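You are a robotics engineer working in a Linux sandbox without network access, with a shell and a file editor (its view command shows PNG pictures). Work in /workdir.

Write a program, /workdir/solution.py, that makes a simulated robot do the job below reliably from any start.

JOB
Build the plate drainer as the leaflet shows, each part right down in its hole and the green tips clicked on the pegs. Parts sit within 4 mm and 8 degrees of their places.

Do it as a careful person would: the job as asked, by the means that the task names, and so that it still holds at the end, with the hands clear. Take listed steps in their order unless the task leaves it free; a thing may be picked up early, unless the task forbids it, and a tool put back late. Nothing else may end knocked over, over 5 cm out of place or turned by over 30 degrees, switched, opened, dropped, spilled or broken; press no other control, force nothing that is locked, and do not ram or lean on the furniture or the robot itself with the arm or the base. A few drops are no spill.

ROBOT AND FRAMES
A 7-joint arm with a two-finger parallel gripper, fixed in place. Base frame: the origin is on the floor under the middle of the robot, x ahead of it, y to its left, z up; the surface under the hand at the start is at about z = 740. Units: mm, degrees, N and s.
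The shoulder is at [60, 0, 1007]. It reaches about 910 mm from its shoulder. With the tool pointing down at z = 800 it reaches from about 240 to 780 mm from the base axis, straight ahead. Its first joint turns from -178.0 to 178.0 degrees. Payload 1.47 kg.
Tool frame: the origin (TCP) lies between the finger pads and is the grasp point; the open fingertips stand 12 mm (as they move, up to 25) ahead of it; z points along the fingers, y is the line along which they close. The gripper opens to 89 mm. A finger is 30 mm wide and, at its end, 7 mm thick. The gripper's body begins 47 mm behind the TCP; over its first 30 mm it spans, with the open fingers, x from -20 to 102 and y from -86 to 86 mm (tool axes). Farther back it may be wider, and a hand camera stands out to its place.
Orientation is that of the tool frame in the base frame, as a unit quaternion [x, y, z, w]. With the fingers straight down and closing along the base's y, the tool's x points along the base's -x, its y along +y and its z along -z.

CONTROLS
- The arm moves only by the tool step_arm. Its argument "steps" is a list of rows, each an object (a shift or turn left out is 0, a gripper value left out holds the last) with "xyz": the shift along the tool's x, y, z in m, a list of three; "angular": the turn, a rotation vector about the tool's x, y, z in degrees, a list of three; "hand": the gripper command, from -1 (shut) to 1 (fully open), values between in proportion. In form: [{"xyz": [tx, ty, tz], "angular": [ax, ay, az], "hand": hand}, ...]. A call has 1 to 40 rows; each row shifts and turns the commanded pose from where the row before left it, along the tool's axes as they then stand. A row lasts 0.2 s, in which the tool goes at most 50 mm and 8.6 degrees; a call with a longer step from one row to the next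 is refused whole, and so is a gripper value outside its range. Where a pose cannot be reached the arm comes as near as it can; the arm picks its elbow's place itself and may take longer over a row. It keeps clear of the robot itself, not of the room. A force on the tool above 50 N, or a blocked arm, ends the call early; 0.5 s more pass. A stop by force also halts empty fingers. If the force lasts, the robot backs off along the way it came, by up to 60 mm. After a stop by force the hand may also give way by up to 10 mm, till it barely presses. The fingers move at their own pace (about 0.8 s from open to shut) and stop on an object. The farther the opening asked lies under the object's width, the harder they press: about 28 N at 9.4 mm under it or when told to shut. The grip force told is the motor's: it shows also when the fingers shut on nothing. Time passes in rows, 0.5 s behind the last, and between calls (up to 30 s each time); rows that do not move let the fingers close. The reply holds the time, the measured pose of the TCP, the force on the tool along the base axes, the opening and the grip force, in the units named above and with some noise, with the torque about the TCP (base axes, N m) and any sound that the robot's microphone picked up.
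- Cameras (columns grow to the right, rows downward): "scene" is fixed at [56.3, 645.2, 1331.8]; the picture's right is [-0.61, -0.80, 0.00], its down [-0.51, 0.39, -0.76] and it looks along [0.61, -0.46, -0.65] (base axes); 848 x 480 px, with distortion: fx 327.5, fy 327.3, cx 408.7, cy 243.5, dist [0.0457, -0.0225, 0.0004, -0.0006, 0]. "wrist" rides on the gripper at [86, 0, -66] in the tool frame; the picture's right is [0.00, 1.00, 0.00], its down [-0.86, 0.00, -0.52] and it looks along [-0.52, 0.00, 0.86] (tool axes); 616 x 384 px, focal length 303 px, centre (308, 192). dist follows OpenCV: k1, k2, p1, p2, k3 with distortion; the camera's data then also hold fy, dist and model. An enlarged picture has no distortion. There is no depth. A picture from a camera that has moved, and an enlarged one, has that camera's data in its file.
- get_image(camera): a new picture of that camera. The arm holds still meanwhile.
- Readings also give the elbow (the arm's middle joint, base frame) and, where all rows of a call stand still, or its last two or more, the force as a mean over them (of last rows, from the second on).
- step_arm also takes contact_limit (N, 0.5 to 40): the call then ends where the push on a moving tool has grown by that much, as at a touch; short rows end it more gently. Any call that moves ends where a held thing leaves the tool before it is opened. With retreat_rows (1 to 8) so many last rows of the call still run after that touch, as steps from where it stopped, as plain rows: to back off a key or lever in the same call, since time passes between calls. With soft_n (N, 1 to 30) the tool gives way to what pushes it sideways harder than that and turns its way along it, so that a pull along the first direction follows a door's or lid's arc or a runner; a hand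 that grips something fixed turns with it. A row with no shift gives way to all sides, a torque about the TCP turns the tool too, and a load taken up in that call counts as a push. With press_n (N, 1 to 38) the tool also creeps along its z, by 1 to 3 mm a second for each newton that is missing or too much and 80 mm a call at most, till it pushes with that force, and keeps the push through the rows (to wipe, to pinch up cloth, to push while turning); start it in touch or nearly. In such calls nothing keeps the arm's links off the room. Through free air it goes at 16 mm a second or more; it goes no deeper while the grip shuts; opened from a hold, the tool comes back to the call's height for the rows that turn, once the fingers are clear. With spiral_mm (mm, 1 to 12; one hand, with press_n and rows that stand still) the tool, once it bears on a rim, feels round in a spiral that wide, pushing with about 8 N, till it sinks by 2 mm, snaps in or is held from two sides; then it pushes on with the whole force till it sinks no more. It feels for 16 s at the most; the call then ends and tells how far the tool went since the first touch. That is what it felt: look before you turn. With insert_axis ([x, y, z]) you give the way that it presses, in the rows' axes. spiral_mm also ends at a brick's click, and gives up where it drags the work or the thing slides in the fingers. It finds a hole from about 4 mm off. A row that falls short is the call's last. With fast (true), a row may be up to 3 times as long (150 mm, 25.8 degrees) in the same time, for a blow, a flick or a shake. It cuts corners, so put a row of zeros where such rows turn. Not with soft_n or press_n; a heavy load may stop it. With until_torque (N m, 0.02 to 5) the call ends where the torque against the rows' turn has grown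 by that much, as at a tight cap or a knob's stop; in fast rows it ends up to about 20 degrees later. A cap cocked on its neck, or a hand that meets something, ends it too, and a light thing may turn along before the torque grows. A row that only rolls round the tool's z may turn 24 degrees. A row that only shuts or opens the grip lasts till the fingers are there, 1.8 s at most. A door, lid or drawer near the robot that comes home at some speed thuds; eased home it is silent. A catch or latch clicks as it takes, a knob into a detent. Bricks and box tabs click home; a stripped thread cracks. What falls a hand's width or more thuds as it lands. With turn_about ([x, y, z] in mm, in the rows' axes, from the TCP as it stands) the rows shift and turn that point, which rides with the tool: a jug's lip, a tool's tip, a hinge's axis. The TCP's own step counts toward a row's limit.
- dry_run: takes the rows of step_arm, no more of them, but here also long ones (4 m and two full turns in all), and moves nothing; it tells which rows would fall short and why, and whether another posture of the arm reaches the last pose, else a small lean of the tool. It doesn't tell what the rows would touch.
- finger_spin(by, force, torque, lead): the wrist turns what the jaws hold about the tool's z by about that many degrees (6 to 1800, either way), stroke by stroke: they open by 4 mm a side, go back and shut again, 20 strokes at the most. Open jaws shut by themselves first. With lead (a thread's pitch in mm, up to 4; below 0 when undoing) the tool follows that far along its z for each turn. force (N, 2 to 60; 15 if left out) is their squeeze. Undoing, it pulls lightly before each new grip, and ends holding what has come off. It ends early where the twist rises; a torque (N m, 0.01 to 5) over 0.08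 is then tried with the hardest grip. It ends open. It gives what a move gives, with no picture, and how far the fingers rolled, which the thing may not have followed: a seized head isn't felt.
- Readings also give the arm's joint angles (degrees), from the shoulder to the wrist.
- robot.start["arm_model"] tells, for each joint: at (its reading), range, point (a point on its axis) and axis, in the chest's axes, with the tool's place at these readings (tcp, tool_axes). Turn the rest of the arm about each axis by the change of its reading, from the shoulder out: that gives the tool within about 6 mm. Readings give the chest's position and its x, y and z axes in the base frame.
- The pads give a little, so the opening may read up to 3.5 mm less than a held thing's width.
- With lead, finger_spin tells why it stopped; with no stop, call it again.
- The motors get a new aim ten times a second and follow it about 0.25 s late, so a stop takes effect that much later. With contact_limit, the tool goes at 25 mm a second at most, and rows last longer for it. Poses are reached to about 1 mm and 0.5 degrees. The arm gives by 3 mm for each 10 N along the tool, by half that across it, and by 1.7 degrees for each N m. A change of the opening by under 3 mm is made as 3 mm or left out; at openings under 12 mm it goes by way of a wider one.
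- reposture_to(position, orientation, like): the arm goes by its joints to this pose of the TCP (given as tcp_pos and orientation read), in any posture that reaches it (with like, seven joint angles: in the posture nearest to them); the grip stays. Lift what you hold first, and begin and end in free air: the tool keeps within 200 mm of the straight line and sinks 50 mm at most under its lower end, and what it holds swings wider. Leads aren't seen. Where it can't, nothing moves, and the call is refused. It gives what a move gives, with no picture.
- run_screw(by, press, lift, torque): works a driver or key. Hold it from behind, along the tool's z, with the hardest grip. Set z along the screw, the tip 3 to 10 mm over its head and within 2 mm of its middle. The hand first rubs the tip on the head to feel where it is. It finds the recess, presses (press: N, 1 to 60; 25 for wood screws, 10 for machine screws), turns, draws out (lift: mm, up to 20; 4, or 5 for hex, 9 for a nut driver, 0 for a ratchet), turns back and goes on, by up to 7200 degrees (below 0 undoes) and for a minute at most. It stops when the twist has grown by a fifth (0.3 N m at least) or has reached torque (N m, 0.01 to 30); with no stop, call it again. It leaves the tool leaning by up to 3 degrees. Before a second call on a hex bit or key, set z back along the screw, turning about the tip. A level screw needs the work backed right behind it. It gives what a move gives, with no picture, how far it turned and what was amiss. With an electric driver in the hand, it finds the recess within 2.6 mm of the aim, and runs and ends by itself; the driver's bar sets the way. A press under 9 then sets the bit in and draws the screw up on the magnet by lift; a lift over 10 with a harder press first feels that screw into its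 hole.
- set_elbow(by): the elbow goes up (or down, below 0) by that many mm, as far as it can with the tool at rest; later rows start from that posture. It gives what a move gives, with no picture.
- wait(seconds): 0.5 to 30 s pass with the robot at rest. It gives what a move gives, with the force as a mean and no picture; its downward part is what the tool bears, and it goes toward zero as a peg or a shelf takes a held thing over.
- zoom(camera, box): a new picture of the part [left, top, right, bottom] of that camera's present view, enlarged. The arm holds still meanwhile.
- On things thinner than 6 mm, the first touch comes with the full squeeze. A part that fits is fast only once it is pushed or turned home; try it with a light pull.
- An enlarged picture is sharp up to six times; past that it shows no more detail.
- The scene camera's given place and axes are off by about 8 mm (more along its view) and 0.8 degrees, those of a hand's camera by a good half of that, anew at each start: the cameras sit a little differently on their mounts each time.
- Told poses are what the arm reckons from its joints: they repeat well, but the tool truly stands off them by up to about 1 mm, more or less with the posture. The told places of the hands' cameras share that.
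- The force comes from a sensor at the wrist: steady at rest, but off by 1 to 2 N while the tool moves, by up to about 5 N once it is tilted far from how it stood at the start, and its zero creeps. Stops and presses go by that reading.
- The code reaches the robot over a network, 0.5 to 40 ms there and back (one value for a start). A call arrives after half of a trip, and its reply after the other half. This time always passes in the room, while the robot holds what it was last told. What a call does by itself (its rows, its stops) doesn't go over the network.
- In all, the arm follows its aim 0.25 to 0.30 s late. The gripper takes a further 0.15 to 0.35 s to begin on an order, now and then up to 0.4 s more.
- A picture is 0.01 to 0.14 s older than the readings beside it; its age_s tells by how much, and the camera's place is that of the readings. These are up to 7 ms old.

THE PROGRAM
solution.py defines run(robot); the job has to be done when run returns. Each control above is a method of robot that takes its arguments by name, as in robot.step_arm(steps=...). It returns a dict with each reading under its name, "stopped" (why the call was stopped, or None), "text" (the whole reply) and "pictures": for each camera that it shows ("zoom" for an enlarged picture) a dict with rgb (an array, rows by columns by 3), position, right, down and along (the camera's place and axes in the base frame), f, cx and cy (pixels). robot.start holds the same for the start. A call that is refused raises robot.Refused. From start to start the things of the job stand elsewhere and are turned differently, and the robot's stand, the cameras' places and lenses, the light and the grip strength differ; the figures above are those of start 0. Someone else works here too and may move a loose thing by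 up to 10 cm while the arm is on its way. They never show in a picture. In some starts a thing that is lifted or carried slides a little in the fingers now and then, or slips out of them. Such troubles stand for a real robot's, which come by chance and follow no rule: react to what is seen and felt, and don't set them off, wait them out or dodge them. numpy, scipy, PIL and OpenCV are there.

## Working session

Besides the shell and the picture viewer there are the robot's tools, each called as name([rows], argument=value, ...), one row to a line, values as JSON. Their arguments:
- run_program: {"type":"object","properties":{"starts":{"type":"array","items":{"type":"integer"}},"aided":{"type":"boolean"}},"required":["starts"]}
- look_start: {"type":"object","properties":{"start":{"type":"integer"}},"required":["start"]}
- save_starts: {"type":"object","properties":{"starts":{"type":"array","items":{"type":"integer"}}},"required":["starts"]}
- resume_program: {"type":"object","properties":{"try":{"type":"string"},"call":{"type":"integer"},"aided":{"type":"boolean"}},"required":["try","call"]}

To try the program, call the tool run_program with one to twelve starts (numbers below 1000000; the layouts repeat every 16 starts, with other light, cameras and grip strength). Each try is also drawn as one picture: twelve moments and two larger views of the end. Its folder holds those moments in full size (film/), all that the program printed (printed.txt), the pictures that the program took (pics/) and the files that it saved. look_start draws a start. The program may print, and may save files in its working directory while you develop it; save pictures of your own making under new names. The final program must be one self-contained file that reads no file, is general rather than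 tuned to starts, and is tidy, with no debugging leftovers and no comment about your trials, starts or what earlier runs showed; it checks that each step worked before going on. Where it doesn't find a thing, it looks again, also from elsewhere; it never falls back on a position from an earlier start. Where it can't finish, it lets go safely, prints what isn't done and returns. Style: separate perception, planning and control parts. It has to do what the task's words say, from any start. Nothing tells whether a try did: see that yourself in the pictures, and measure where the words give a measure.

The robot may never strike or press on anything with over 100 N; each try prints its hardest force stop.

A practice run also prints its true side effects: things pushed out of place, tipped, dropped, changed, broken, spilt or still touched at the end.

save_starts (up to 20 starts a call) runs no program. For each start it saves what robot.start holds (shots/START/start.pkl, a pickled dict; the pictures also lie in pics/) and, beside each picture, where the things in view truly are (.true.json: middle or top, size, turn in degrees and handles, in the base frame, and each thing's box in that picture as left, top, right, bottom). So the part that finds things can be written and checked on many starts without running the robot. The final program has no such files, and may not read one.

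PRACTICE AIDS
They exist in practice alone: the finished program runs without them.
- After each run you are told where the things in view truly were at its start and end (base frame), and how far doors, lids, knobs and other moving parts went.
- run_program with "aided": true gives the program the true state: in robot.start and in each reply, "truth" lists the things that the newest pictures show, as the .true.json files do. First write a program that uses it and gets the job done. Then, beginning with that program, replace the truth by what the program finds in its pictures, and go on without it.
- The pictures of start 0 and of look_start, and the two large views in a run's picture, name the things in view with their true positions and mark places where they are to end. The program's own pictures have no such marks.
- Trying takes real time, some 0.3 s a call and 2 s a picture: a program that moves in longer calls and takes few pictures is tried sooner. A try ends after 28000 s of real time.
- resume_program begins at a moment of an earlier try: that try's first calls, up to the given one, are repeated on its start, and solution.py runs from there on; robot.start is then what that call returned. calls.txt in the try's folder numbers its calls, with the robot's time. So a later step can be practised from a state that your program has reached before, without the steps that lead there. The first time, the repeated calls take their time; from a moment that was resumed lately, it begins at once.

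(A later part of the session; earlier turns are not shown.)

View /workdir/tmp/ov0.png

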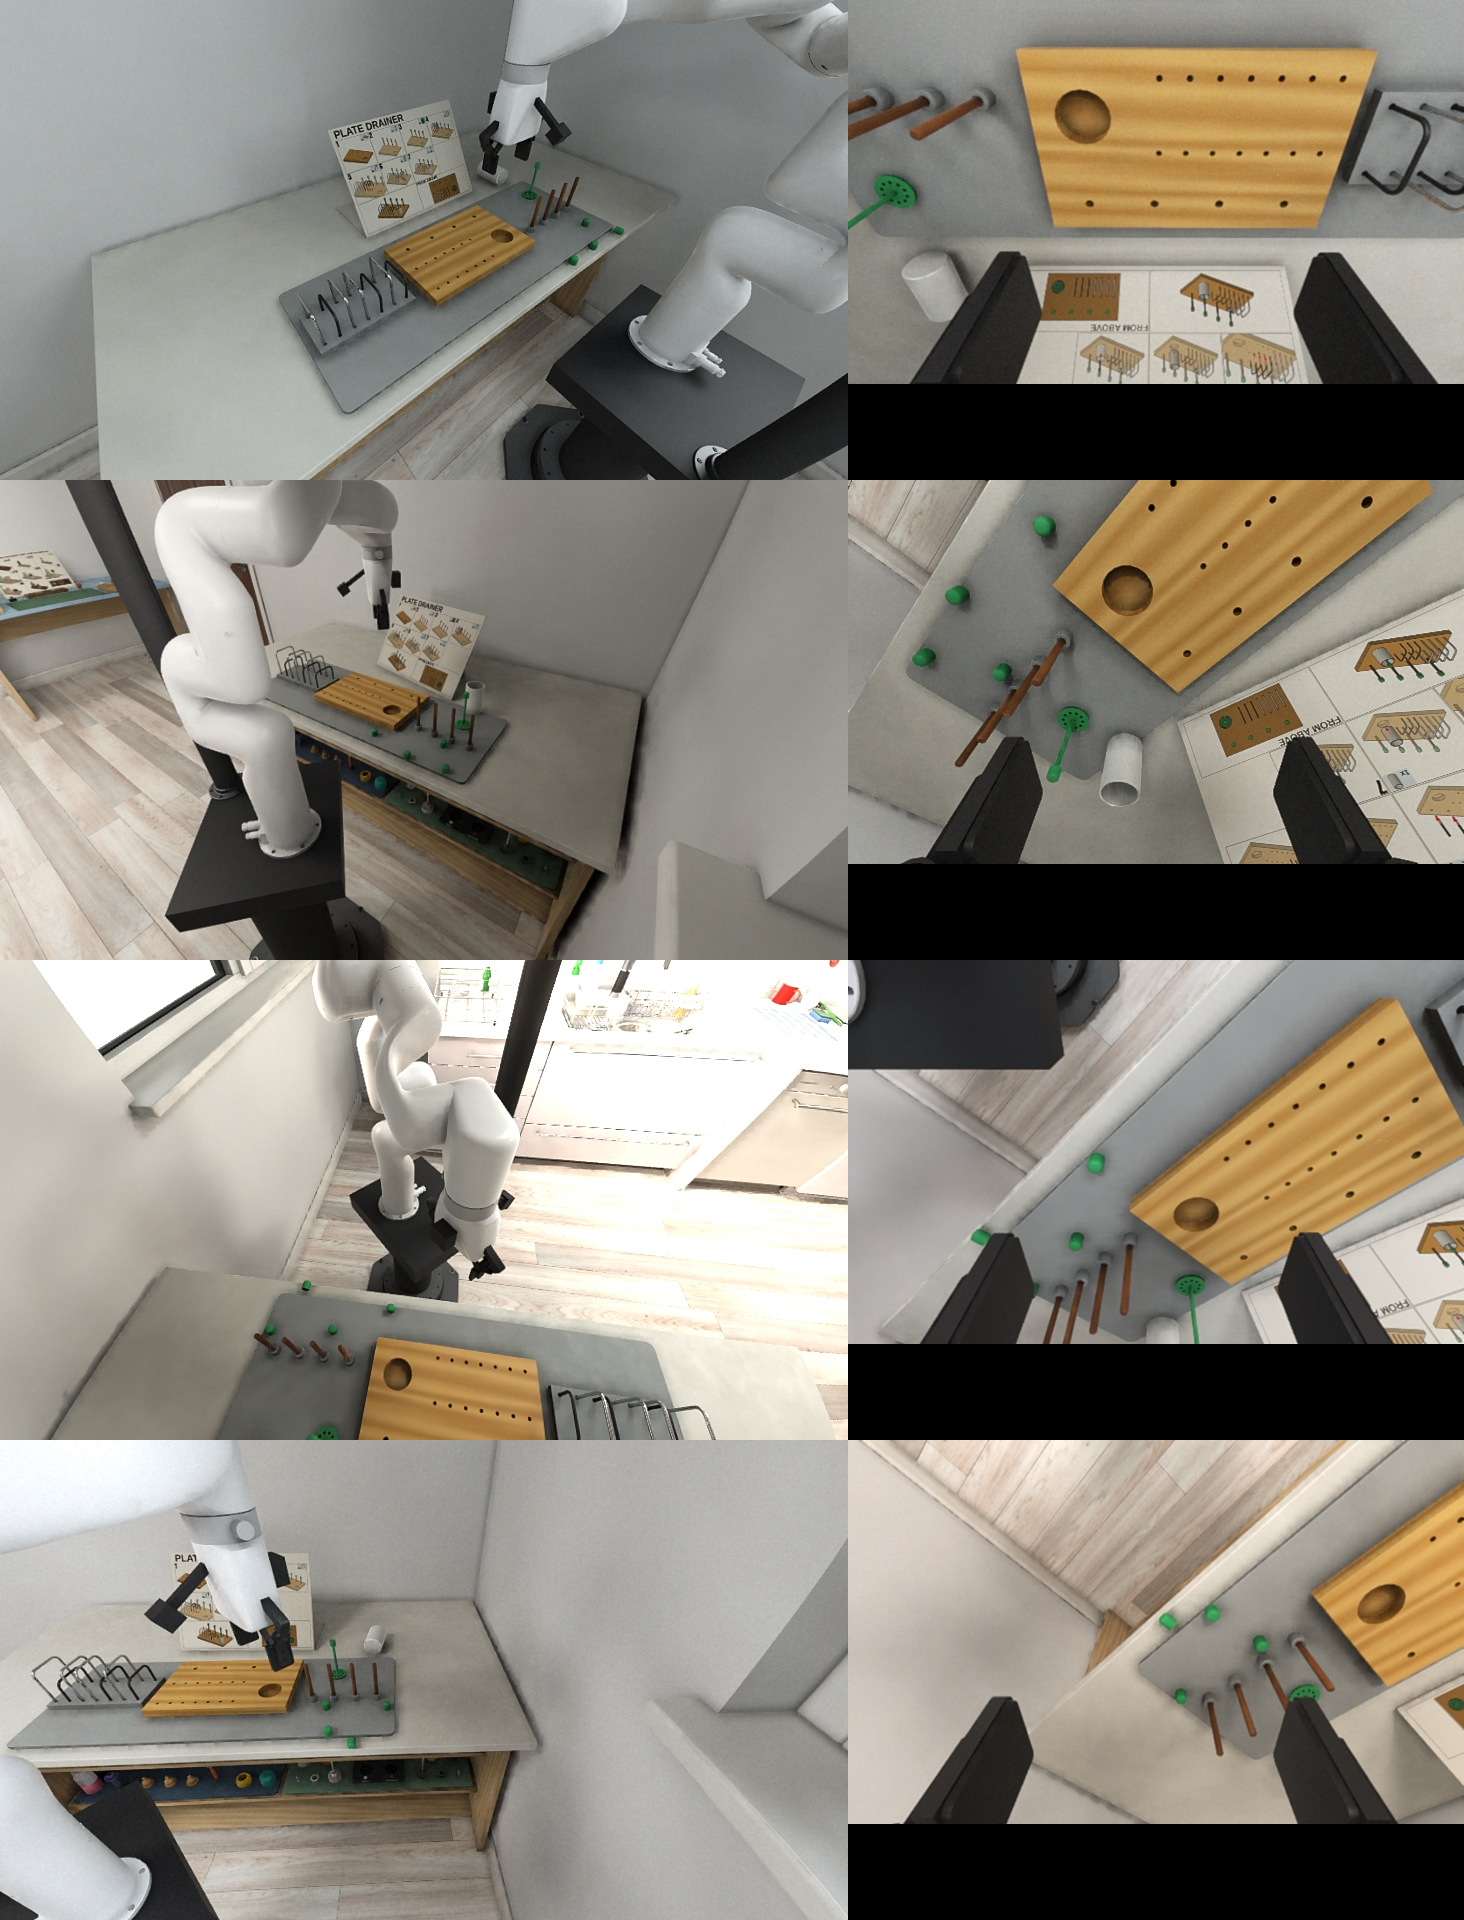

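View /workdir/tmp/ov1.png

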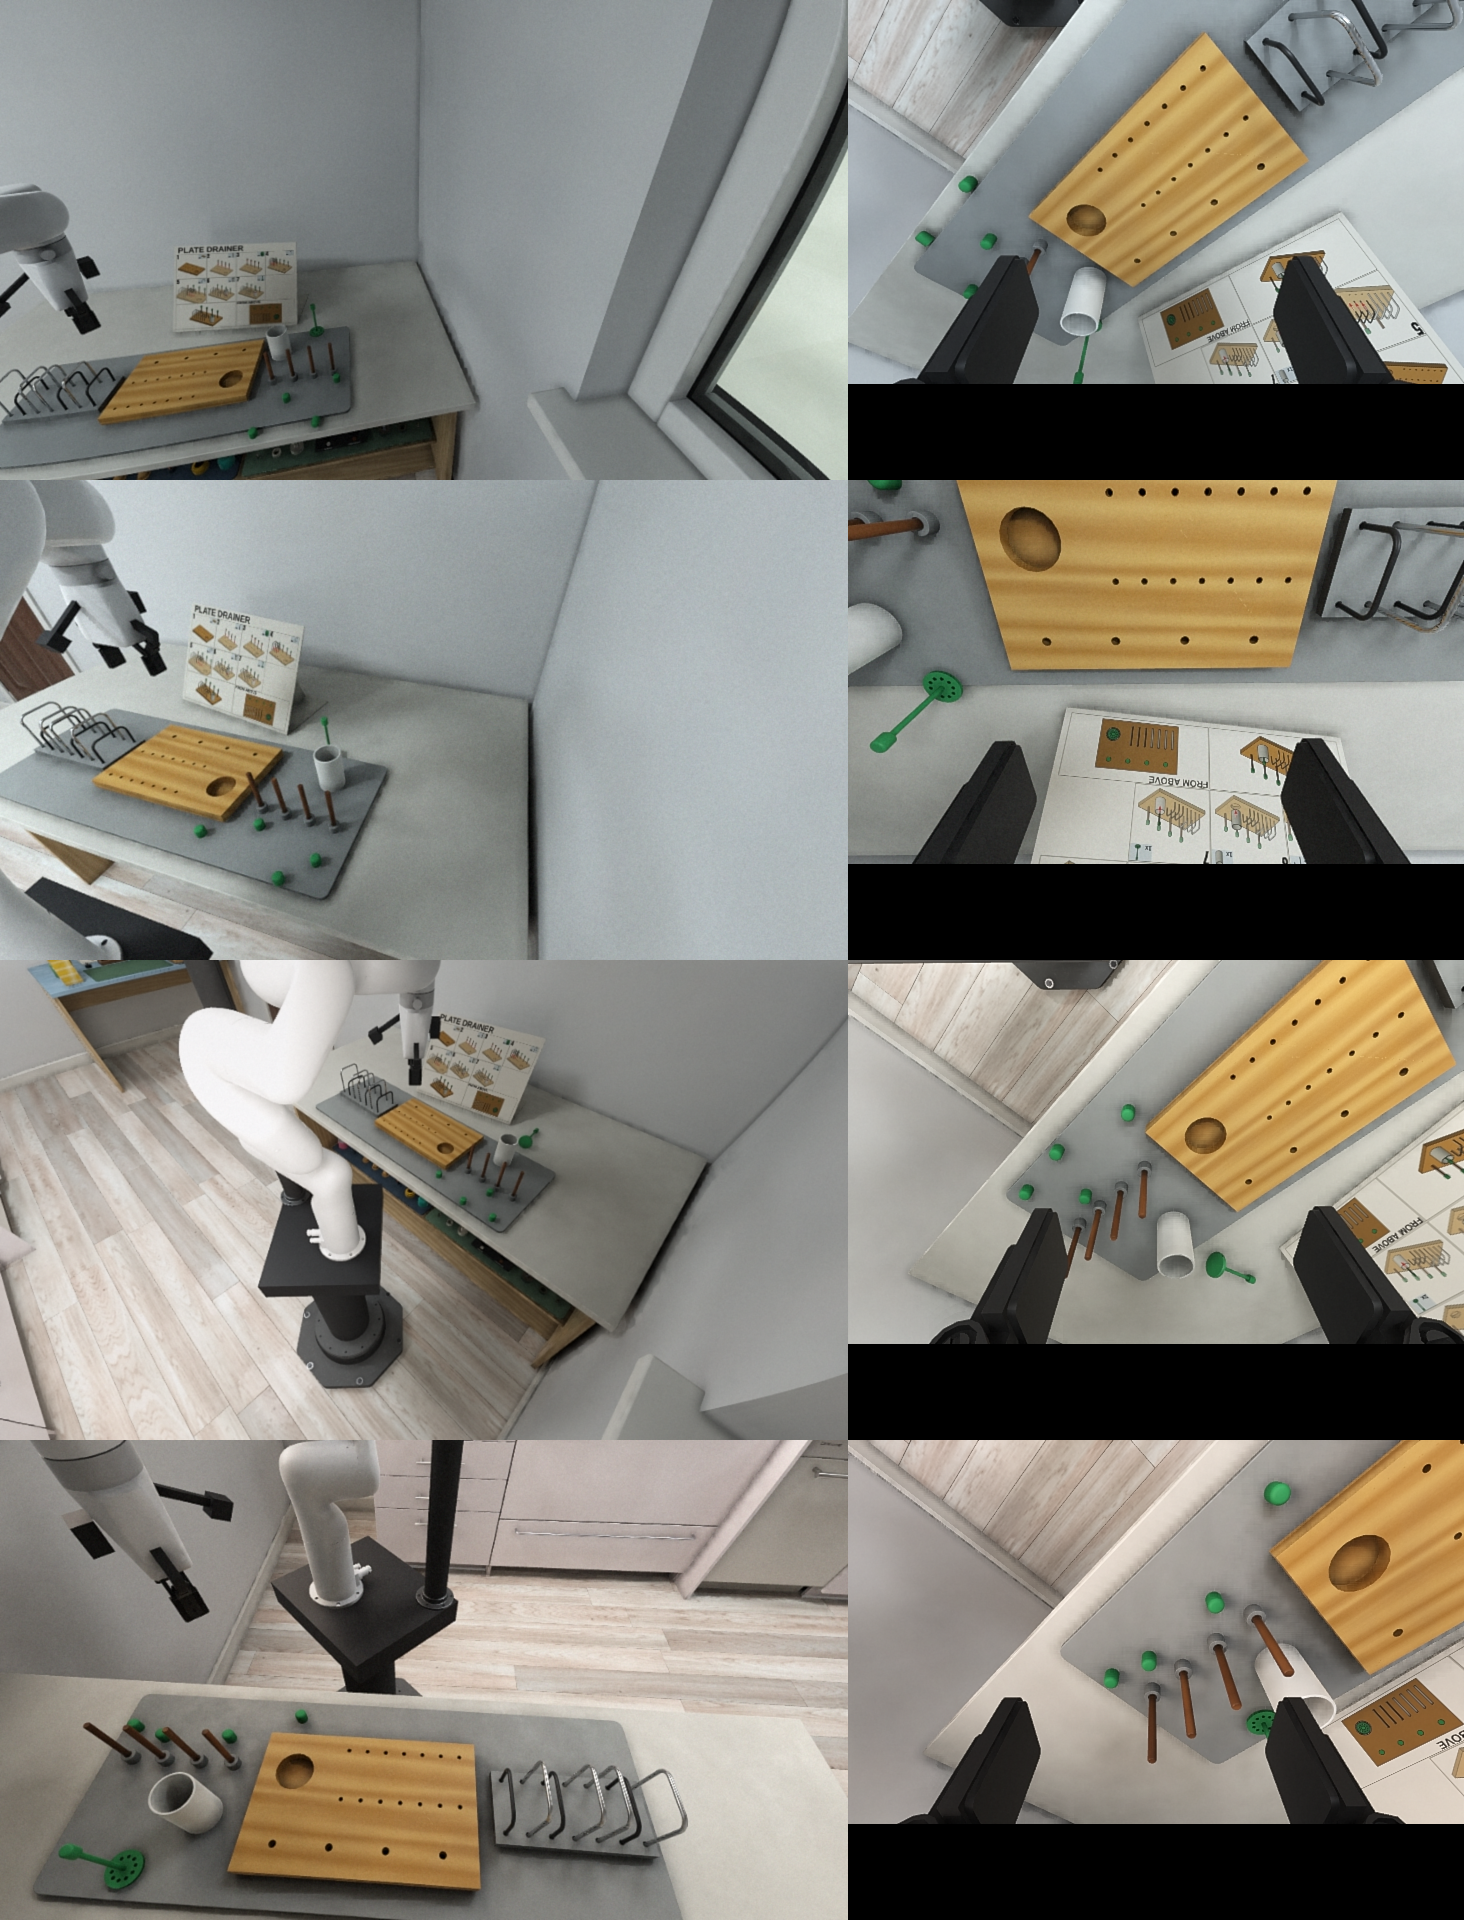

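View /workdir/tmp/ov2.png

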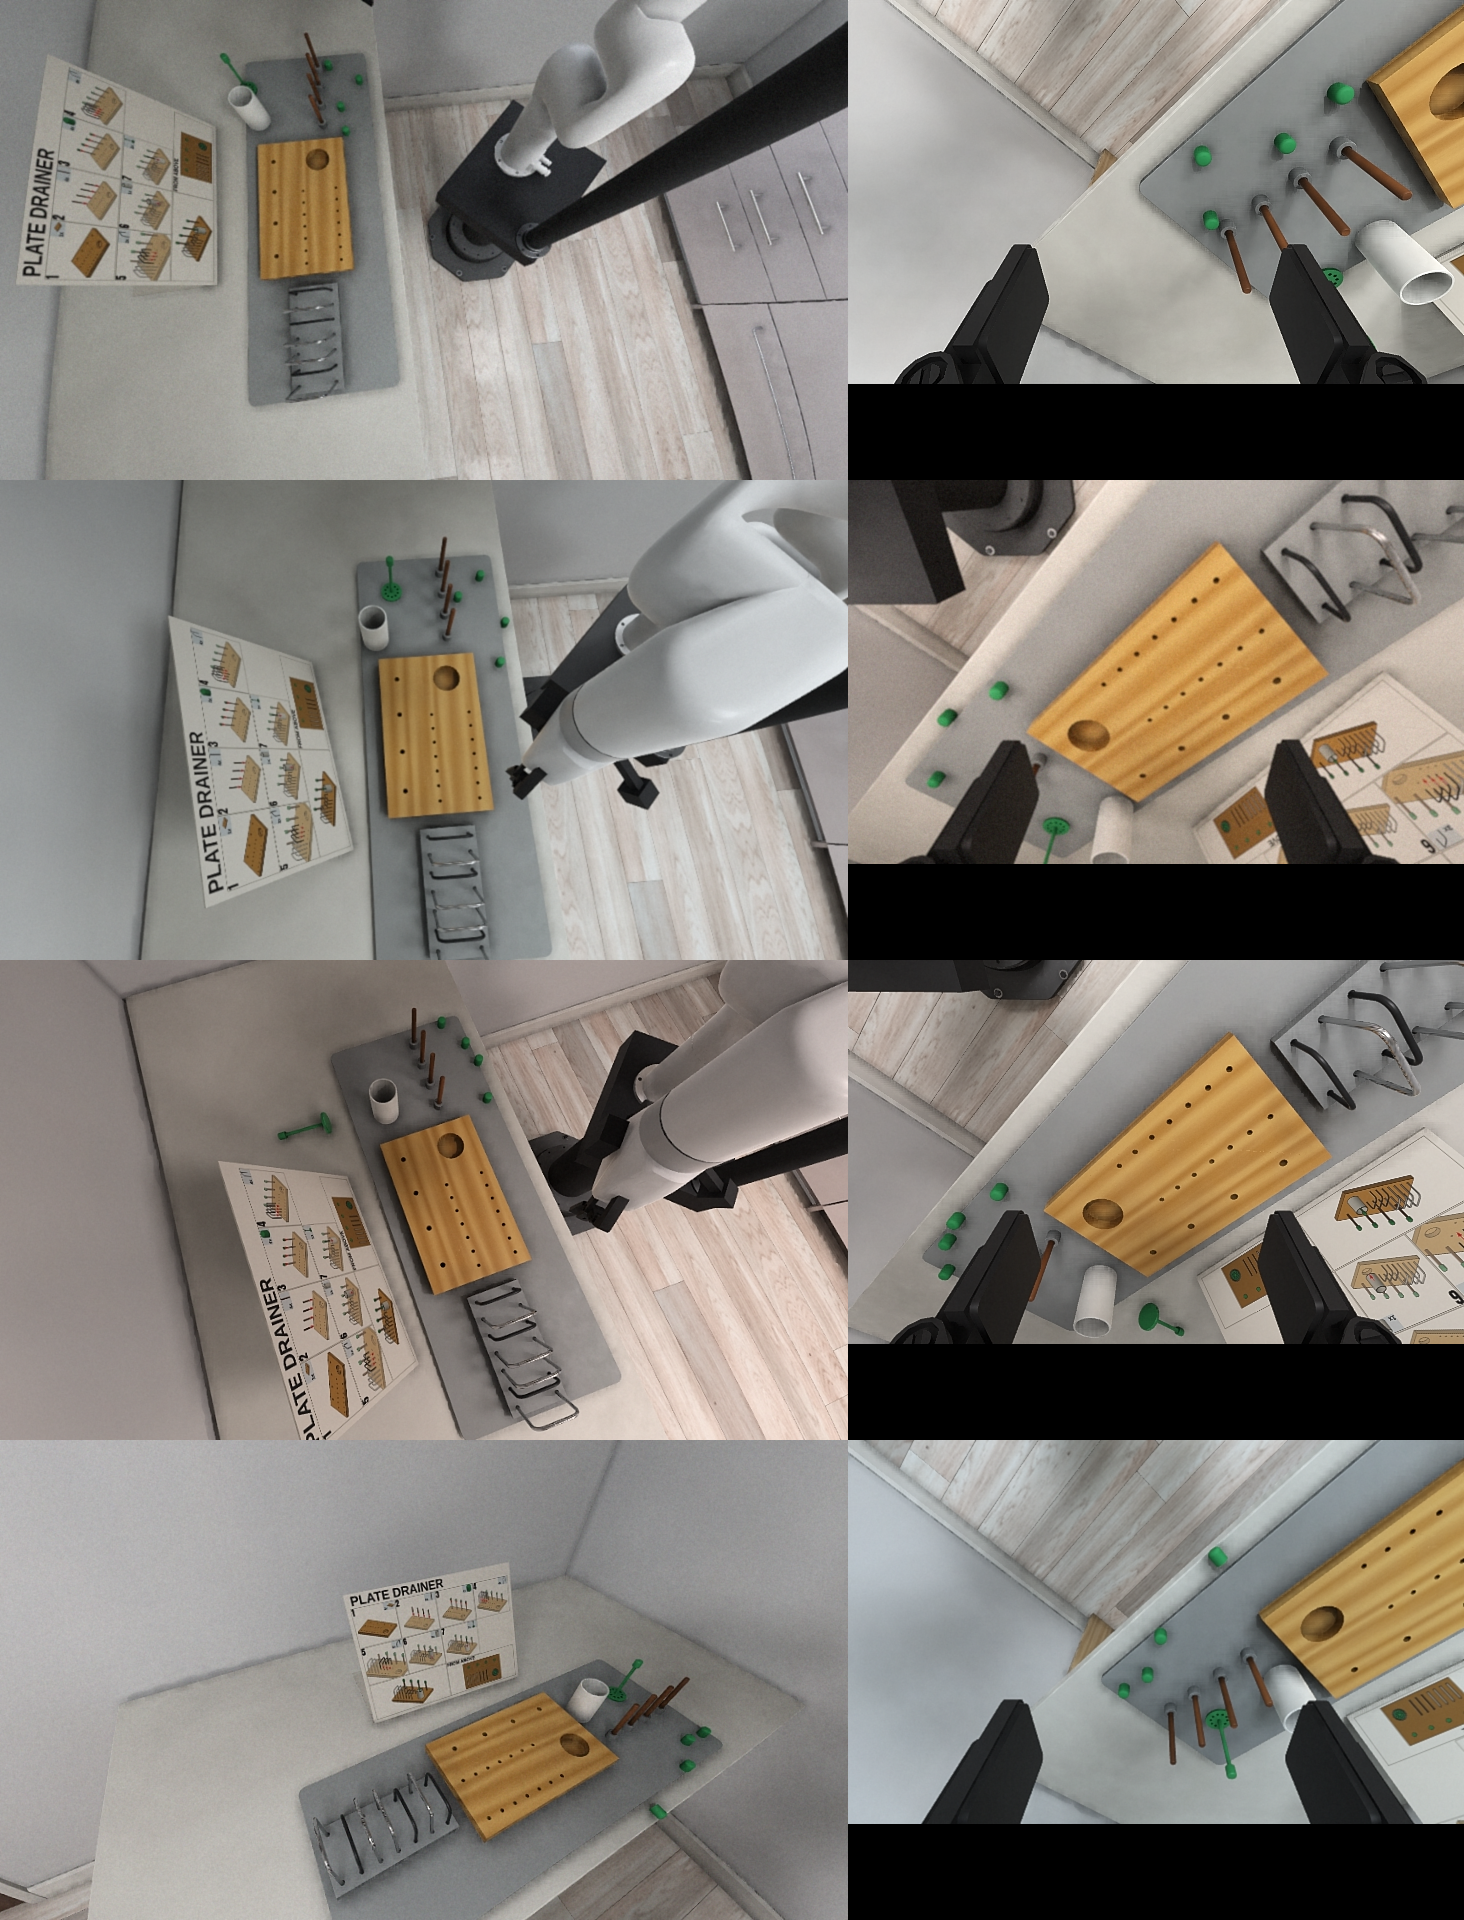

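View /workdir/tmp/ov3.png

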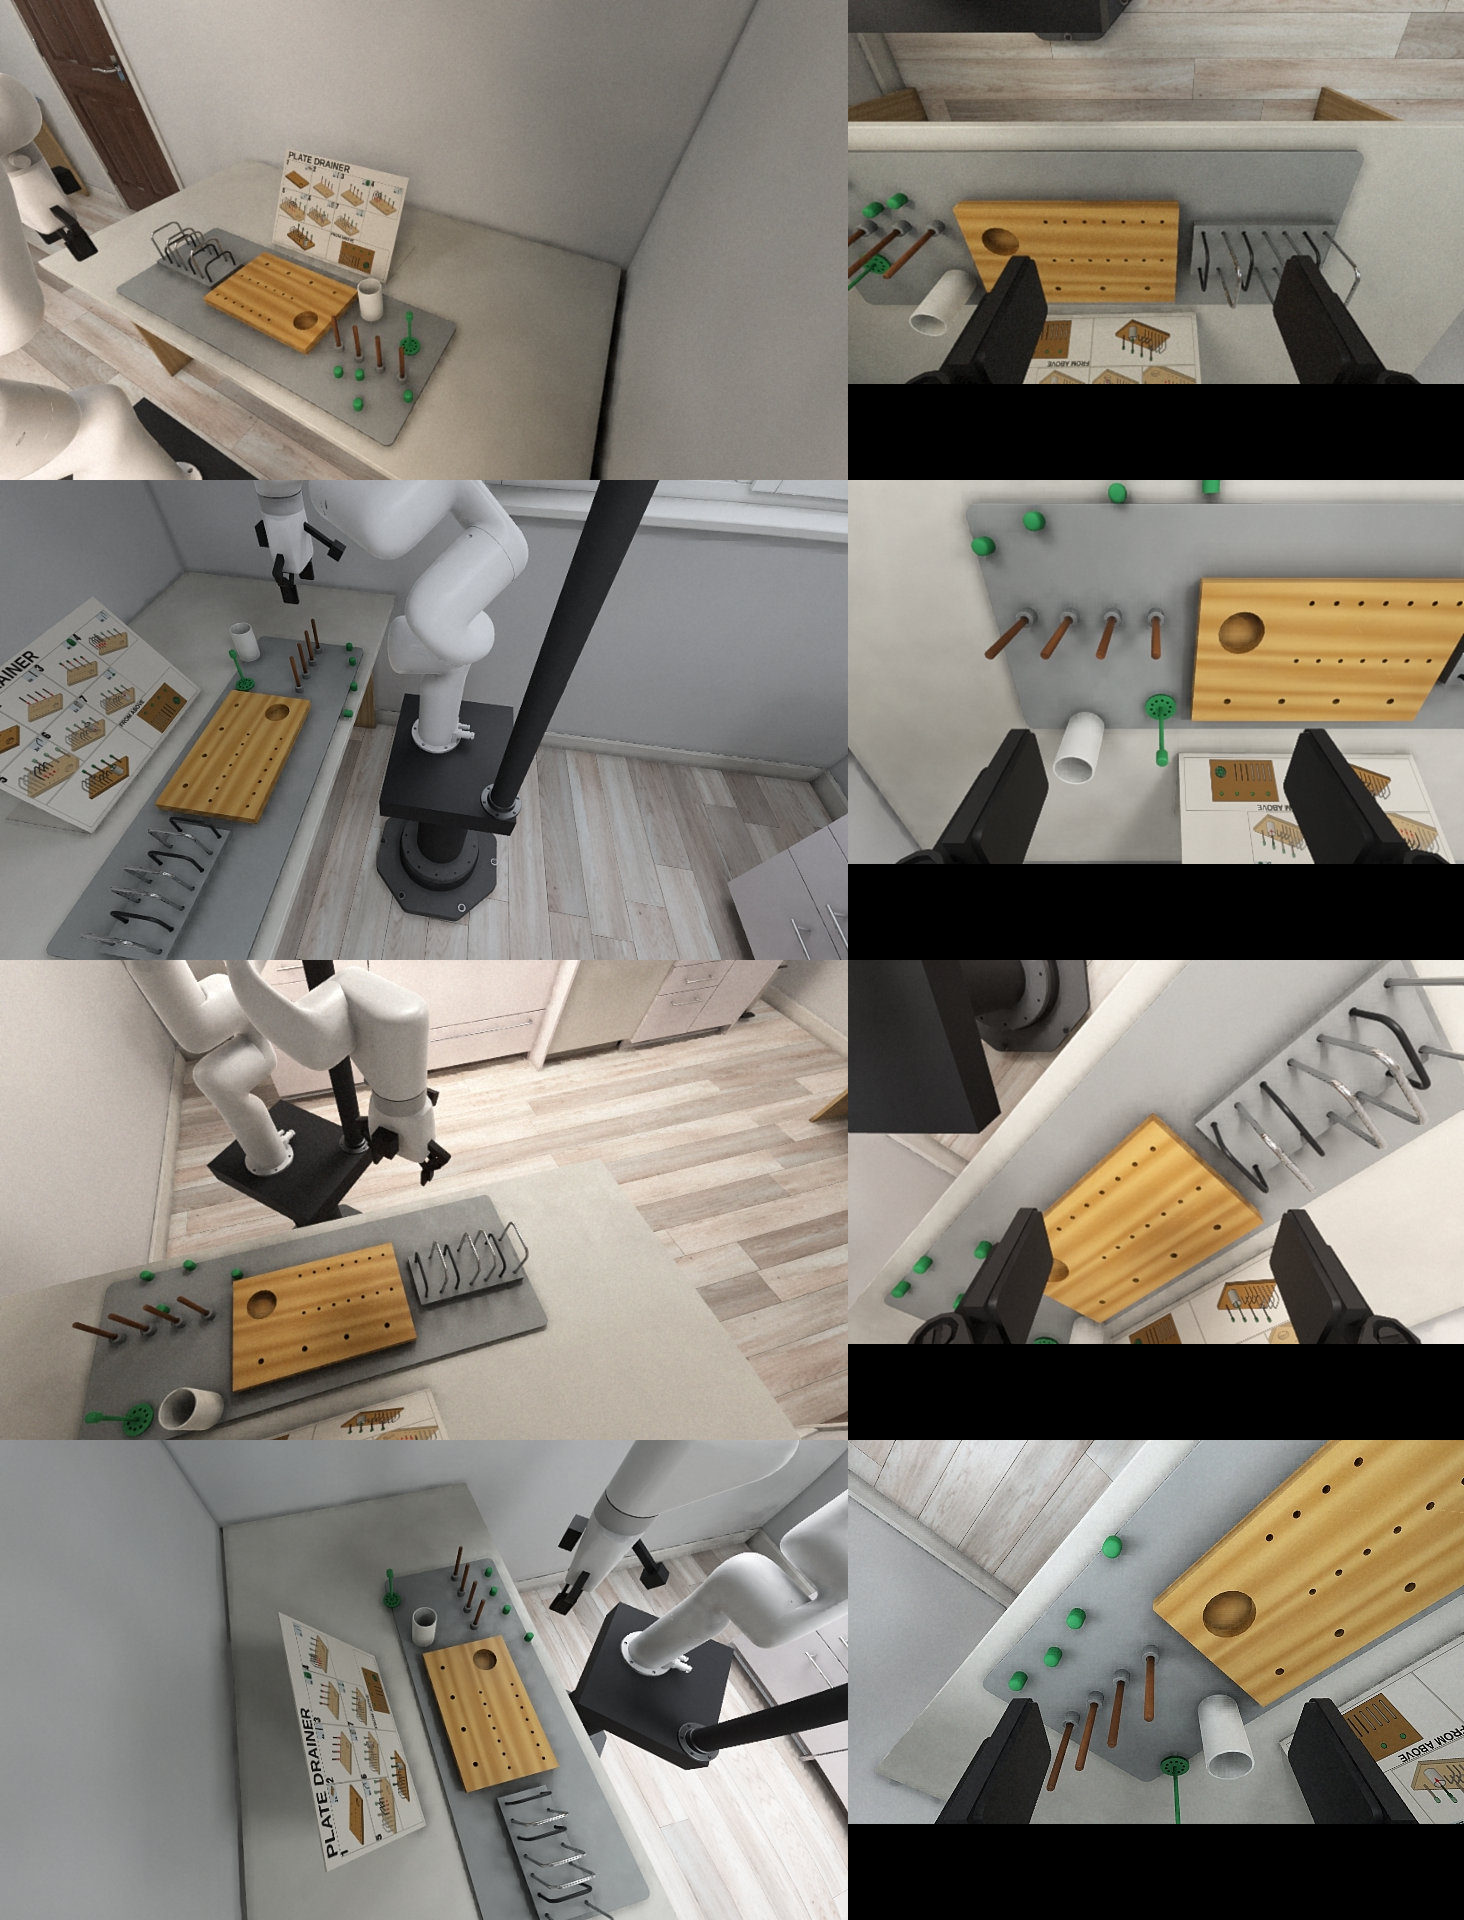

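```bash
cd /workdir; python3 -c "
import json
for s in range(16):
    seen={}
    for c in ['scene','wrist']:
        for t in json.load(open(f'shots/{s}/pics/000_{c}.true.json'))['things']:
            seen[(t['name'],tuple(t['centre']))]=t
    print('--- start',s)
    for (n,c),t in seen.items():
        if 'hoop' in n or n=='glass peg':
            continue
        print('  ',n,c,t['size'],t['yaw'],t['tilt'],t['foot_top_z'],{k:v for k,v in t.items() if k not in ('name','centre','size','yaw','tilt','foot_top_z','box')})
    print('   hoops',[(n[0],c[:2],t['yaw'],t['tilt']) for (n,c),t in seen.items() if 'hoop' in n])
    print('   pegs',[(c) for (n,c),t in seen.items() if n=='glass peg'])
"
```

```text
--- start 0
   cutlery pot (726.0, -227.0, 768.0) [58.0, 58.0, 95.0] 90.0 90 [734.0, 803.0] {}
   pot drain insert (565.0, -230.0, 809.0) [49.0, 49.0, 118.0] 33.0 0 [750.0, 868.0] {}
   peg tip (302.0, -67.0, 751.0) [19.0, 19.0, 22.0] -9.0 0 [740.0, 761.0] {}
   peg tip (304.0, -163.0, 751.0) [19.0, 19.0, 22.0] 109.0 0 [740.0, 761.0] {}
   peg tip (368.0, -226.0, 761.0) [19.0, 19.0, 22.0] 91.0 0 [750.0, 771.0] {}
   hoops [('t', (490.0, 558.0), -90.0, 4), ('t', (490.0, 492.0), -90.0, 4), ('t', (490.0, 459.0), -90.0, 4), ('t', (490.0, 393.0), -90.0, 4), ('l', (490.0, 522.0), -90.0, 0), ('l', (490.0, 423.0), -90.0, 0), ('l', (490.0, 357.0), -90.0, 0)]
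   pegs [(445.0, -80.0, 807.0), (445.0, -136.0, 807.0), (445.0, -192.0, 807.0), (445.0, -248.0, 807.0)]
--- start 1
   cutlery pot (607.0, 363.0, 797.0) [58.0, 58.0, 95.0] 128.0 0 [750.0, 845.0] {}
   pot drain insert (547.0, 286.0, 809.0) [49.0, 49.0, 118.0] -134.0 0 [750.0, 868.0] {}
   peg tip (273.0, 294.0, 761.0) [19.0, 19.0, 22.0] 113.0 0 [750.0, 771.0] {}
   peg tip (349.0, 175.0, 761.0) [19.0, 19.0, 22.0] -77.0 0 [750.0, 771.0] {}
   peg tip (457.0, 200.0, 761.0) [19.0, 19.0, 22.0] -60.0 0 [750.0, 771.0] {}
   hoops [('t', (-13.0, 777.0), -45.0, 4), ('t', (34.0, 730.0), -45.0, 4), ('t', (57.0, 707.0), -45.0, 4), ('t', (104.0, 660.0), -45.0, 4), ('l', (13.0, 751.0), -45.0, 0), ('l', (83.0, 681.0), -45.0, 0), ('l', (129.0, 634.0), -45.0, 0)]
   pegs [(407.0, 293.0, 807.0), (446.0, 254.0, 807.0), (486.0, 214.0, 807.0), (525.0, 175.0, 807.0)]
--- start 2
   cutlery pot (634.0, 343.0, 797.0) [58.0, 58.0, 95.0] 55.0 0 [750.0, 845.0] {}
   pot drain insert (513.0, 387.0, 809.0) [49.0, 49.0, 118.0] 32.0 0 [750.0, 868.0] {}
   peg tip (271.0, 258.0, 761.0) [19.0, 19.0, 22.0] -117.0 0 [750.0, 771.0] {}
   peg tip (404.0, 216.0, 761.0) [19.0, 19.0, 22.0] 19.0 0 [750.0, 771.0] {}
   peg tip (406.0, 74.0, 749.0) [19.0, 19.0, 22.0] -42.0 90 [736.0, 763.0] {}
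   hoops [('t', (-13.0, 777.0), -45.0, 4), ('t', (34.0, 730.0), -45.0, 4), ('t', (57.0, 707.0), -45.0, 4), ('t', (104.0, 660.0), -45.0, 4), ('l', (13.0, 751.0), -45.0, 0), ('l', (83.0, 681.0), -45.0, 0), ('l', (129.0, 634.0), -45.0, 0)]
   pegs [(407.0, 293.0, 807.0), (446.0, 254.0, 807.0), (486.0, 214.0, 807.0), (525.0, 175.0, 807.0)]
--- start 3
   cutlery pot (854.0, 239.0, 768.0) [58.0, 58.0, 95.0] 127.0 90 [728.0, 809.0] {}
   pot drain insert (662.0, 194.0, 809.0) [49.0, 49.0, 118.0] 133.0 0 [750.0, 868.0] {}
   peg tip (552.0, 100.0, 761.0) [19.0, 19.0, 22.0] 32.0 0 [750.0, 771.0] {}
   peg tip (501.0, 23.0, 761.0) [19.0, 19.0, 22.0] 26.0 0 [750.0, 771.0] {}
   peg tip (519.0, -39.0, 749.0) [19.0, 19.0, 22.0] -41.0 90 [736.0, 763.0] {}
   hoops [('t', (128.0, 635.0), -45.0, 4), ('t', (175.0, 589.0), -45.0, 4), ('t', (198.0, 565.0), -45.0, 4), ('t', (245.0, 519.0), -45.0, 4), ('l', (154.0, 610.0), -45.0, 0), ('l', (224.0, 540.0), -45.0, 0), ('l', (271.0, 493.0), -45.0, 0)]
   pegs [(548.0, 152.0, 807.0), (588.0, 112.0, 807.0), (627.0, 73.0, 807.0), (667.0, 33.0, 807.0)]
--- start 4
   cutlery pot (592.0, 261.0, 797.0) [58.0, 58.0, 95.0] 106.0 0 [750.0, 845.0] {}
   pot drain insert (720.0, 246.0, 809.0) [49.0, 49.0, 118.0] -57.0 0 [750.0, 868.0] {}
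   peg tip (398.0, 101.0, 751.0) [19.0, 19.0, 22.0] 157.0 0 [740.0, 761.0] {}
   peg tip (499.0, 107.0, 761.0) [19.0, 19.0, 22.0] -98.0 0 [750.0, 771.0] {}
   peg tip (501.0, -4.0, 749.0) [19.0, 19.0, 22.0] -53.0 90 [738.0, 761.0] {}
   hoops [('t', (93.0, 671.0), -45.0, 4), ('t', (140.0, 624.0), -45.0, 4), ('t', (163.0, 601.0), -45.0, 4), ('t', (210.0, 554.0), -45.0, 4), ('l', (119.0, 645.0), -45.0, 0), ('l', (189.0, 575.0), -45.0, 0), ('l', (235.0, 528.0), -45.0, 0)]
   pegs [(513.0, 187.0, 807.0), (552.0, 148.0, 807.0), (592.0, 108.0, 807.0), (631.0, 69.0, 807.0)]
--- start 5
   cutlery pot (507.0, -186.0, 797.0) [58.0, 58.0, 95.0] 89.0 0 [750.0, 845.0] {}
   pot drain insert (594.0, -136.0, 809.0) [49.0, 49.0, 118.0] -162.0 0 [750.0, 868.0] {}
   peg tip (312.0, 0.0, 761.0) [19.0, 19.0, 22.0] 146.0 0 [750.0, 771.0] {}
   peg tip (357.0, -101.0, 761.0) [19.0, 19.0, 22.0] 135.0 0 [750.0, 771.0] {}
   peg tip (272.0, -202.0, 761.0) [19.0, 19.0, 22.0] -18.0 0 [750.0, 771.0] {}
   hoops [('t', (440.0, 558.0), -90.0, 4), ('t', (440.0, 492.0), -90.0, 4), ('t', (440.0, 459.0), -90.0, 4), ('t', (440.0, 393.0), -90.0, 4), ('l', (440.0, 522.0), -90.0, 0), ('l', (440.0, 423.0), -90.0, 0), ('l', (440.0, 357.0), -90.0, 0)]
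   pegs [(395.0, -80.0, 807.0), (395.0, -136.0, 807.0), (395.0, -192.0, 807.0), (395.0, -248.0, 807.0)]
--- start 6
   cutlery pot (565.0, 306.0, 797.0) [58.0, 58.0, 95.0] -150.0 0 [750.0, 845.0] {}
   pot drain insert (696.0, 432.0, 756.0) [49.0, 49.0, 118.0] 130.0 98 [714.0, 798.0] {}
   peg tip (345.0, 238.0, 761.0) [19.0, 19.0, 22.0] -74.0 0 [750.0, 771.0] {}
   peg tip (409.0, 126.0, 761.0) [19.0, 19.0, 22.0] 70.0 0 [750.0, 771.0] {}
   peg tip (495.0, 158.0, 761.0) [19.0, 19.0, 22.0] 49.0 0 [750.0, 771.0] {}
   hoops [('t', (22.0, 741.0), -45.0, 4), ('t', (69.0, 695.0), -45.0, 4), ('t', (92.0, 671.0), -45.0, 4), ('t', (139.0, 625.0), -45.0, 4), ('l', (48.0, 716.0), -45.0, 0), ('l', (118.0, 646.0), -45.0, 0), ('l', (165.0, 599.0), -45.0, 0)]
   pegs [(442.0, 258.0, 807.0), (482.0, 218.0, 807.0), (521.0, 179.0, 807.0), (561.0, 139.0, 807.0)]
--- start 7
   cutlery pot (514.0, 302.0, 797.0) [58.0, 58.0, 95.0] -38.0 0 [750.0, 845.0] {}
   pot drain insert (625.0, 304.0, 809.0) [49.0, 49.0, 118.0] 119.0 0 [750.0, 868.0] {}
   peg tip (312.0, 257.0, 761.0) [19.0, 19.0, 22.0] 86.0 0 [750.0, 771.0] {}
   peg tip (425.0, 210.0, 761.0) [19.0, 19.0, 22.0] -124.0 0 [750.0, 771.0] {}
   peg tip (507.0, 135.0, 761.0) [19.0, 19.0, 22.0] -102.0 0 [750.0, 771.0] {}
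   hoops [('t', (22.0, 741.0), -45.0, 4), ('t', (69.0, 695.0), -45.0, 4), ('t', (92.0, 671.0), -45.0, 4), ('t', (139.0, 625.0), -45.0, 4), ('l', (48.0, 716.0), -45.0, 0), ('l', (118.0, 646.0), -45.0, 0), ('l', (165.0, 599.0), -45.0, 0)]
   pegs [(442.0, 258.0, 807.0), (482.0, 218.0, 807.0), (521.0, 179.0, 807.0), (561.0, 139.0, 807.0)]
--- start 8
   cutlery pot (651.0, 354.0, 797.0) [58.0, 58.0, 95.0] 13.0 0 [750.0, 845.0] {}
   pot drain insert (736.0, 306.0, 809.0) [49.0, 49.0, 118.0] -1.0 0 [750.0, 868.0] {}
   peg tip (451.0, 236.0, 761.0) [19.0, 19.0, 22.0] -35.0 0 [750.0, 771.0] {}
   peg tip (507.0, 190.0, 761.0) [19.0, 19.0, 22.0] -63.0 0 [750.0, 771.0] {}
   peg tip (523.0, 97.0, 761.0) [19.0, 19.0, 22.0] 73.0 0 [750.0, 771.0] {}
   hoops [('t', (93.0, 741.0), -45.0, 4), ('t', (140.0, 695.0), -45.0, 4), ('t', (163.0, 671.0), -45.0, 4), ('t', (210.0, 625.0), -45.0, 4), ('l', (119.0, 716.0), -45.0, 0), ('l', (189.0, 646.0), -45.0, 0), ('l', (235.0, 599.0), -45.0, 0)]
   pegs [(513.0, 258.0, 807.0), (552.0, 218.0, 807.0), (592.0, 179.0, 807.0), (631.0, 139.0, 807.0)]
--- start 9
   cutlery pot (527.0, 405.0, 797.0) [58.0, 58.0, 95.0] -13.0 0 [750.0, 845.0] {}
   pot drain insert (580.0, 290.0, 809.0) [49.0, 49.0, 118.0] -45.0 0 [750.0, 868.0] {}
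   peg tip (274.0, 267.0, 761.0) [19.0, 19.0, 22.0] -48.0 0 [750.0, 771.0] {}
   peg tip (327.0, 175.0, 751.0) [19.0, 19.0, 22.0] 91.0 0 [740.0, 761.0] {}
   peg tip (450.0, 200.0, 761.0) [19.0, 19.0, 22.0] -139.0 0 [750.0, 771.0] {}
   hoops [('t', (-13.0, 777.0), -45.0, 4), ('t', (34.0, 730.0), -45.0, 4), ('t', (57.0, 707.0), -45.0, 4), ('t', (104.0, 660.0), -45.0, 4), ('l', (13.0, 751.0), -45.0, 0), ('l', (83.0, 681.0), -45.0, 0), ('l', (129.0, 634.0), -45.0, 0)]
   pegs [(407.0, 293.0, 807.0), (446.0, 254.0, 807.0), (486.0, 214.0, 807.0), (525.0, 175.0, 807.0)]
--- start 10
   cutlery pot (615.0, 325.0, 797.0) [58.0, 58.0, 95.0] -45.0 0 [750.0, 845.0] {}
   pot drain insert (765.0, 445.0, 756.0) [49.0, 49.0, 118.0] -46.0 98 [714.0, 798.0] {}
   peg tip (417.0, 197.0, 761.0) [19.0, 19.0, 22.0] 140.0 0 [750.0, 771.0] {}
   peg tip (474.0, 116.0, 761.0) [19.0, 19.0, 22.0] 119.0 0 [750.0, 771.0] {}
   peg tip (520.0, 87.0, 761.0) [19.0, 19.0, 22.0] -166.0 0 [750.0, 771.0] {}
   hoops [('t', (93.0, 741.0), -45.0, 4), ('t', (140.0, 695.0), -45.0, 4), ('t', (163.0, 671.0), -45.0, 4), ('t', (210.0, 625.0), -45.0, 4), ('l', (119.0, 716.0), -45.0, 0), ('l', (189.0, 646.0), -45.0, 0), ('l', (235.0, 599.0), -45.0, 0)]
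   pegs [(513.0, 258.0, 807.0), (552.0, 218.0, 807.0), (592.0, 179.0, 807.0), (631.0, 139.0, 807.0)]
--- start 11
   cutlery pot (634.0, 252.0, 797.0) [58.0, 58.0, 95.0] -133.0 0 [750.0, 845.0] {}
   pot drain insert (730.0, 158.0, 809.0) [49.0, 49.0, 118.0] 161.0 0 [750.0, 868.0] {}
   peg tip (427.0, 123.0, 749.0) [19.0, 19.0, 22.0] -47.0 90 [736.0, 763.0] {}
   peg tip (547.0, 49.0, 761.0) [19.0, 19.0, 22.0] 67.0 0 [750.0, 771.0] {}
   peg tip (622.0, 29.0, 761.0) [19.0, 19.0, 22.0] 133.0 0 [750.0, 771.0] {}
   hoops [('t', (164.0, 671.0), -45.0, 4), ('t', (210.0, 624.0), -45.0, 4), ('t', (234.0, 601.0), -45.0, 4), ('t', (280.0, 554.0), -45.0, 4), ('l', (190.0, 645.0), -45.0, 0), ('l', (260.0, 575.0), -45.0, 0), ('l', (306.0, 528.0), -45.0, 0)]
   pegs [(583.0, 187.0, 807.0), (623.0, 148.0, 807.0), (663.0, 108.0, 807.0), (702.0, 69.0, 807.0)]
--- start 12
   cutlery pot (574.0, -86.0, 797.0) [58.0, 58.0, 95.0] -73.0 0 [750.0, 845.0] {}
   pot drain insert (528.0, -221.0, 809.0) [49.0, 49.0, 118.0] -179.0 0 [750.0, 868.0] {}
   peg tip (392.0, -118.0, 761.0) [19.0, 19.0, 22.0] 93.0 0 [750.0, 771.0] {}
   peg tip (408.0, -163.0, 761.0) [19.0, 19.0, 22.0] 163.0 0 [750.0, 771.0] {}
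   peg tip (352.0, -198.0, 761.0) [19.0, 19.0, 22.0] -153.0 0 [750.0, 771.0] {}
   hoops [('t', (490.0, 558.0), -90.0, 4), ('t', (490.0, 492.0), -90.0, 4), ('t', (490.0, 459.0), -90.0, 4), ('t', (490.0, 393.0), -90.0, 4), ('l', (490.0, 522.0), -90.0, 0), ('l', (490.0, 423.0), -90.0, 0), ('l', (490.0, 357.0), -90.0, 0)]
   pegs [(445.0, -80.0, 807.0), (445.0, -136.0, 807.0), (445.0, -192.0, 807.0), (445.0, -248.0, 807.0)]
--- start 13
   cutlery pot (636.0, -194.0, 797.0) [58.0, 58.0, 95.0] -93.0 0 [750.0, 845.0] {}
   pot drain insert (596.0, -72.0, 809.0) [49.0, 49.0, 118.0] 63.0 0 [750.0, 868.0] {}
   peg tip (294.0, -21.0, 749.0) [19.0, 19.0, 22.0] -87.0 90 [738.0, 761.0] {}
   peg tip (305.0, -122.0, 751.0) [19.0, 19.0, 22.0] -166.0 0 [740.0, 761.0] {}
   peg tip (332.0, -215.0, 761.0) [19.0, 19.0, 22.0] 89.0 0 [750.0, 771.0] {}
   hoops [('t', (490.0, 559.0), -90.0, 4), ('t', (490.0, 493.0), -90.0, 4), ('t', (490.0, 460.0), -90.0, 4), ('t', (490.0, 394.0), -90.0, 4), ('l', (490.0, 522.0), -90.0, 0), ('l', (490.0, 423.0), -90.0, 0), ('l', (490.0, 357.0), -90.0, 0)]
   pegs [(445.0, -80.0, 807.0), (445.0, -136.0, 807.0), (445.0, -192.0, 807.0), (445.0, -248.0, 807.0)]
--- start 14
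   cutlery pot (564.0, 311.0, 797.0) [58.0, 58.0, 95.0] -128.0 0 [750.0, 845.0] {}
   pot drain insert (633.0, 217.0, 809.0) [49.0, 49.0, 118.0] -72.0 0 [750.0, 868.0] {}
   peg tip (351.0, 175.0, 761.0) [19.0, 19.0, 22.0] -51.0 0 [750.0, 771.0] {}
   peg tip (386.0, 71.0, 761.0) [19.0, 19.0, 22.0] -140.0 0 [750.0, 771.0] {}
   peg tip (482.0, 100.0, 761.0) [19.0, 19.0, 22.0] 120.0 0 [750.0, 771.0] {}
   hoops [('t', (22.0, 671.0), -45.0, 4), ('t', (69.0, 624.0), -45.0, 4), ('t', (92.0, 601.0), -45.0, 4), ('t', (139.0, 554.0), -45.0, 4), ('l', (48.0, 645.0), -45.0, 0), ('l', (118.0, 575.0), -45.0, 0), ('l', (165.0, 528.0), -45.0, 0)]
   pegs [(442.0, 187.0, 807.0), (482.0, 148.0, 807.0), (521.0, 108.0, 807.0), (561.0, 69.0, 807.0)]
--- start 15
   cutlery pot (580.0, 249.0, 797.0) [58.0, 58.0, 95.0] 118.0 0 [750.0, 845.0] {}
   pot drain insert (712.0, 190.0, 809.0) [49.0, 49.0, 118.0] 99.0 0 [750.0, 868.0] {}
   peg tip (339.0, 114.0, 761.0) [19.0, 19.0, 22.0] 149.0 0 [750.0, 771.0] {}
   peg tip (424.0, 64.0, 761.0) [19.0, 19.0, 22.0] 30.0 0 [750.0, 771.0] {}
   peg tip (479.0, 27.0, 761.0) [19.0, 19.0, 22.0] -121.0 0 [750.0, 771.0] {}
   hoops [('t', (58.0, 635.0), -45.0, 4), ('t', (104.0, 589.0), -45.0, 4), ('t', (128.0, 565.0), -45.0, 4), ('t', (174.0, 519.0), -45.0, 4), ('l', (83.0, 610.0), -45.0, 0), ('l', (153.0, 540.0), -45.0, 0), ('l', (200.0, 493.0), -45.0, 0)]
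   pegs [(477.0, 152.0, 807.0), (517.0, 112.0, 807.0), (557.0, 73.0, 807.0), (596.0, 33.0, 807.0)]
```

```bash
cd /workdir; cat > lib0.py <<'EOF'
import numpy as np
from scipy.spatial.transform import Rotation as Rot
def pose(r):
    return np.array(r['tcp_pos'],float), Rot.from_quat(r['orientation']).as_matrix()
def down(yaw):
    # tool x (camera side) points along yaw
    c,s=np.cos(np.radians(yaw)),np.sin(np.radians(yaw))
    x=np.array([c,s,0.]); z=np.array([0,0,-1.]); return np.column_stack([x,np.cross(z,x),z])
def rows_to(p0,R0,p1,R1,mm=45,deg=8):
    rv=Rot.from_matrix(R0.T@R1).as_rotvec(degrees=True)
    n=int(max(1,np.ceil(np.linalg.norm(p1-p0)/mm),np.ceil(np.linalg.norm(rv)/deg)))
    rows=[];R=R0
    for i in range(n):
        rows.append({'xyz':list(map(float,R.T@(p1-p0)/n/1000)),'angular':list(map(float,rv/n))})
        R=R@Rot.from_rotvec(rv/n,degrees=True).as_matrix()
    return rows
class Arm:
    def __init__(s,robot): s.robot=robot; s.r=robot.start
    def go(s,p,R,**k):
        p0,R0=pose(s.r)
        s.r=s.robot.step_arm(steps=rows_to(p0,R0,np.array(p,float),R),**k)
        print(s.r['t'],s.r['tcp_pos'],s.r['stopped'],s.r['joint angles'],list(s.r['pictures']) if 'pictures' in s.r else None)
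        return s.r
EOF
cat lib0.py > solution.py; cat >> solution.py <<'EOF'
def run(robot):
    a=Arm(robot)
    r=robot.zoom(camera='scene',box=[320,95,490,240]); print(r['text']); print({k:v for k,v in r['pictures']['zoom'].items() if k!='rgb'}, r['pictures']['zoom']['rgb'].shape)
    # look at leaflet with wrist cam
    R=down(180)@Rot.from_rotvec([0,-25,0],degrees=True).as_matrix()
    r=a.go([560,130,1050],R); print(r['text'])
    r=robot.get_image(camera='wrist')
    for b in ([100,40,320,200],[300,40,520,200],[100,170,320,330],[300,170,520,330]):
        r=robot.zoom(camera='wrist',box=b)
    print({k:v for k,v in r['pictures']['zoom'].items() if k!='rgb'}, r['pictures']['zoom']['rgb'].shape)
EOF
```

```text
(no output)
```

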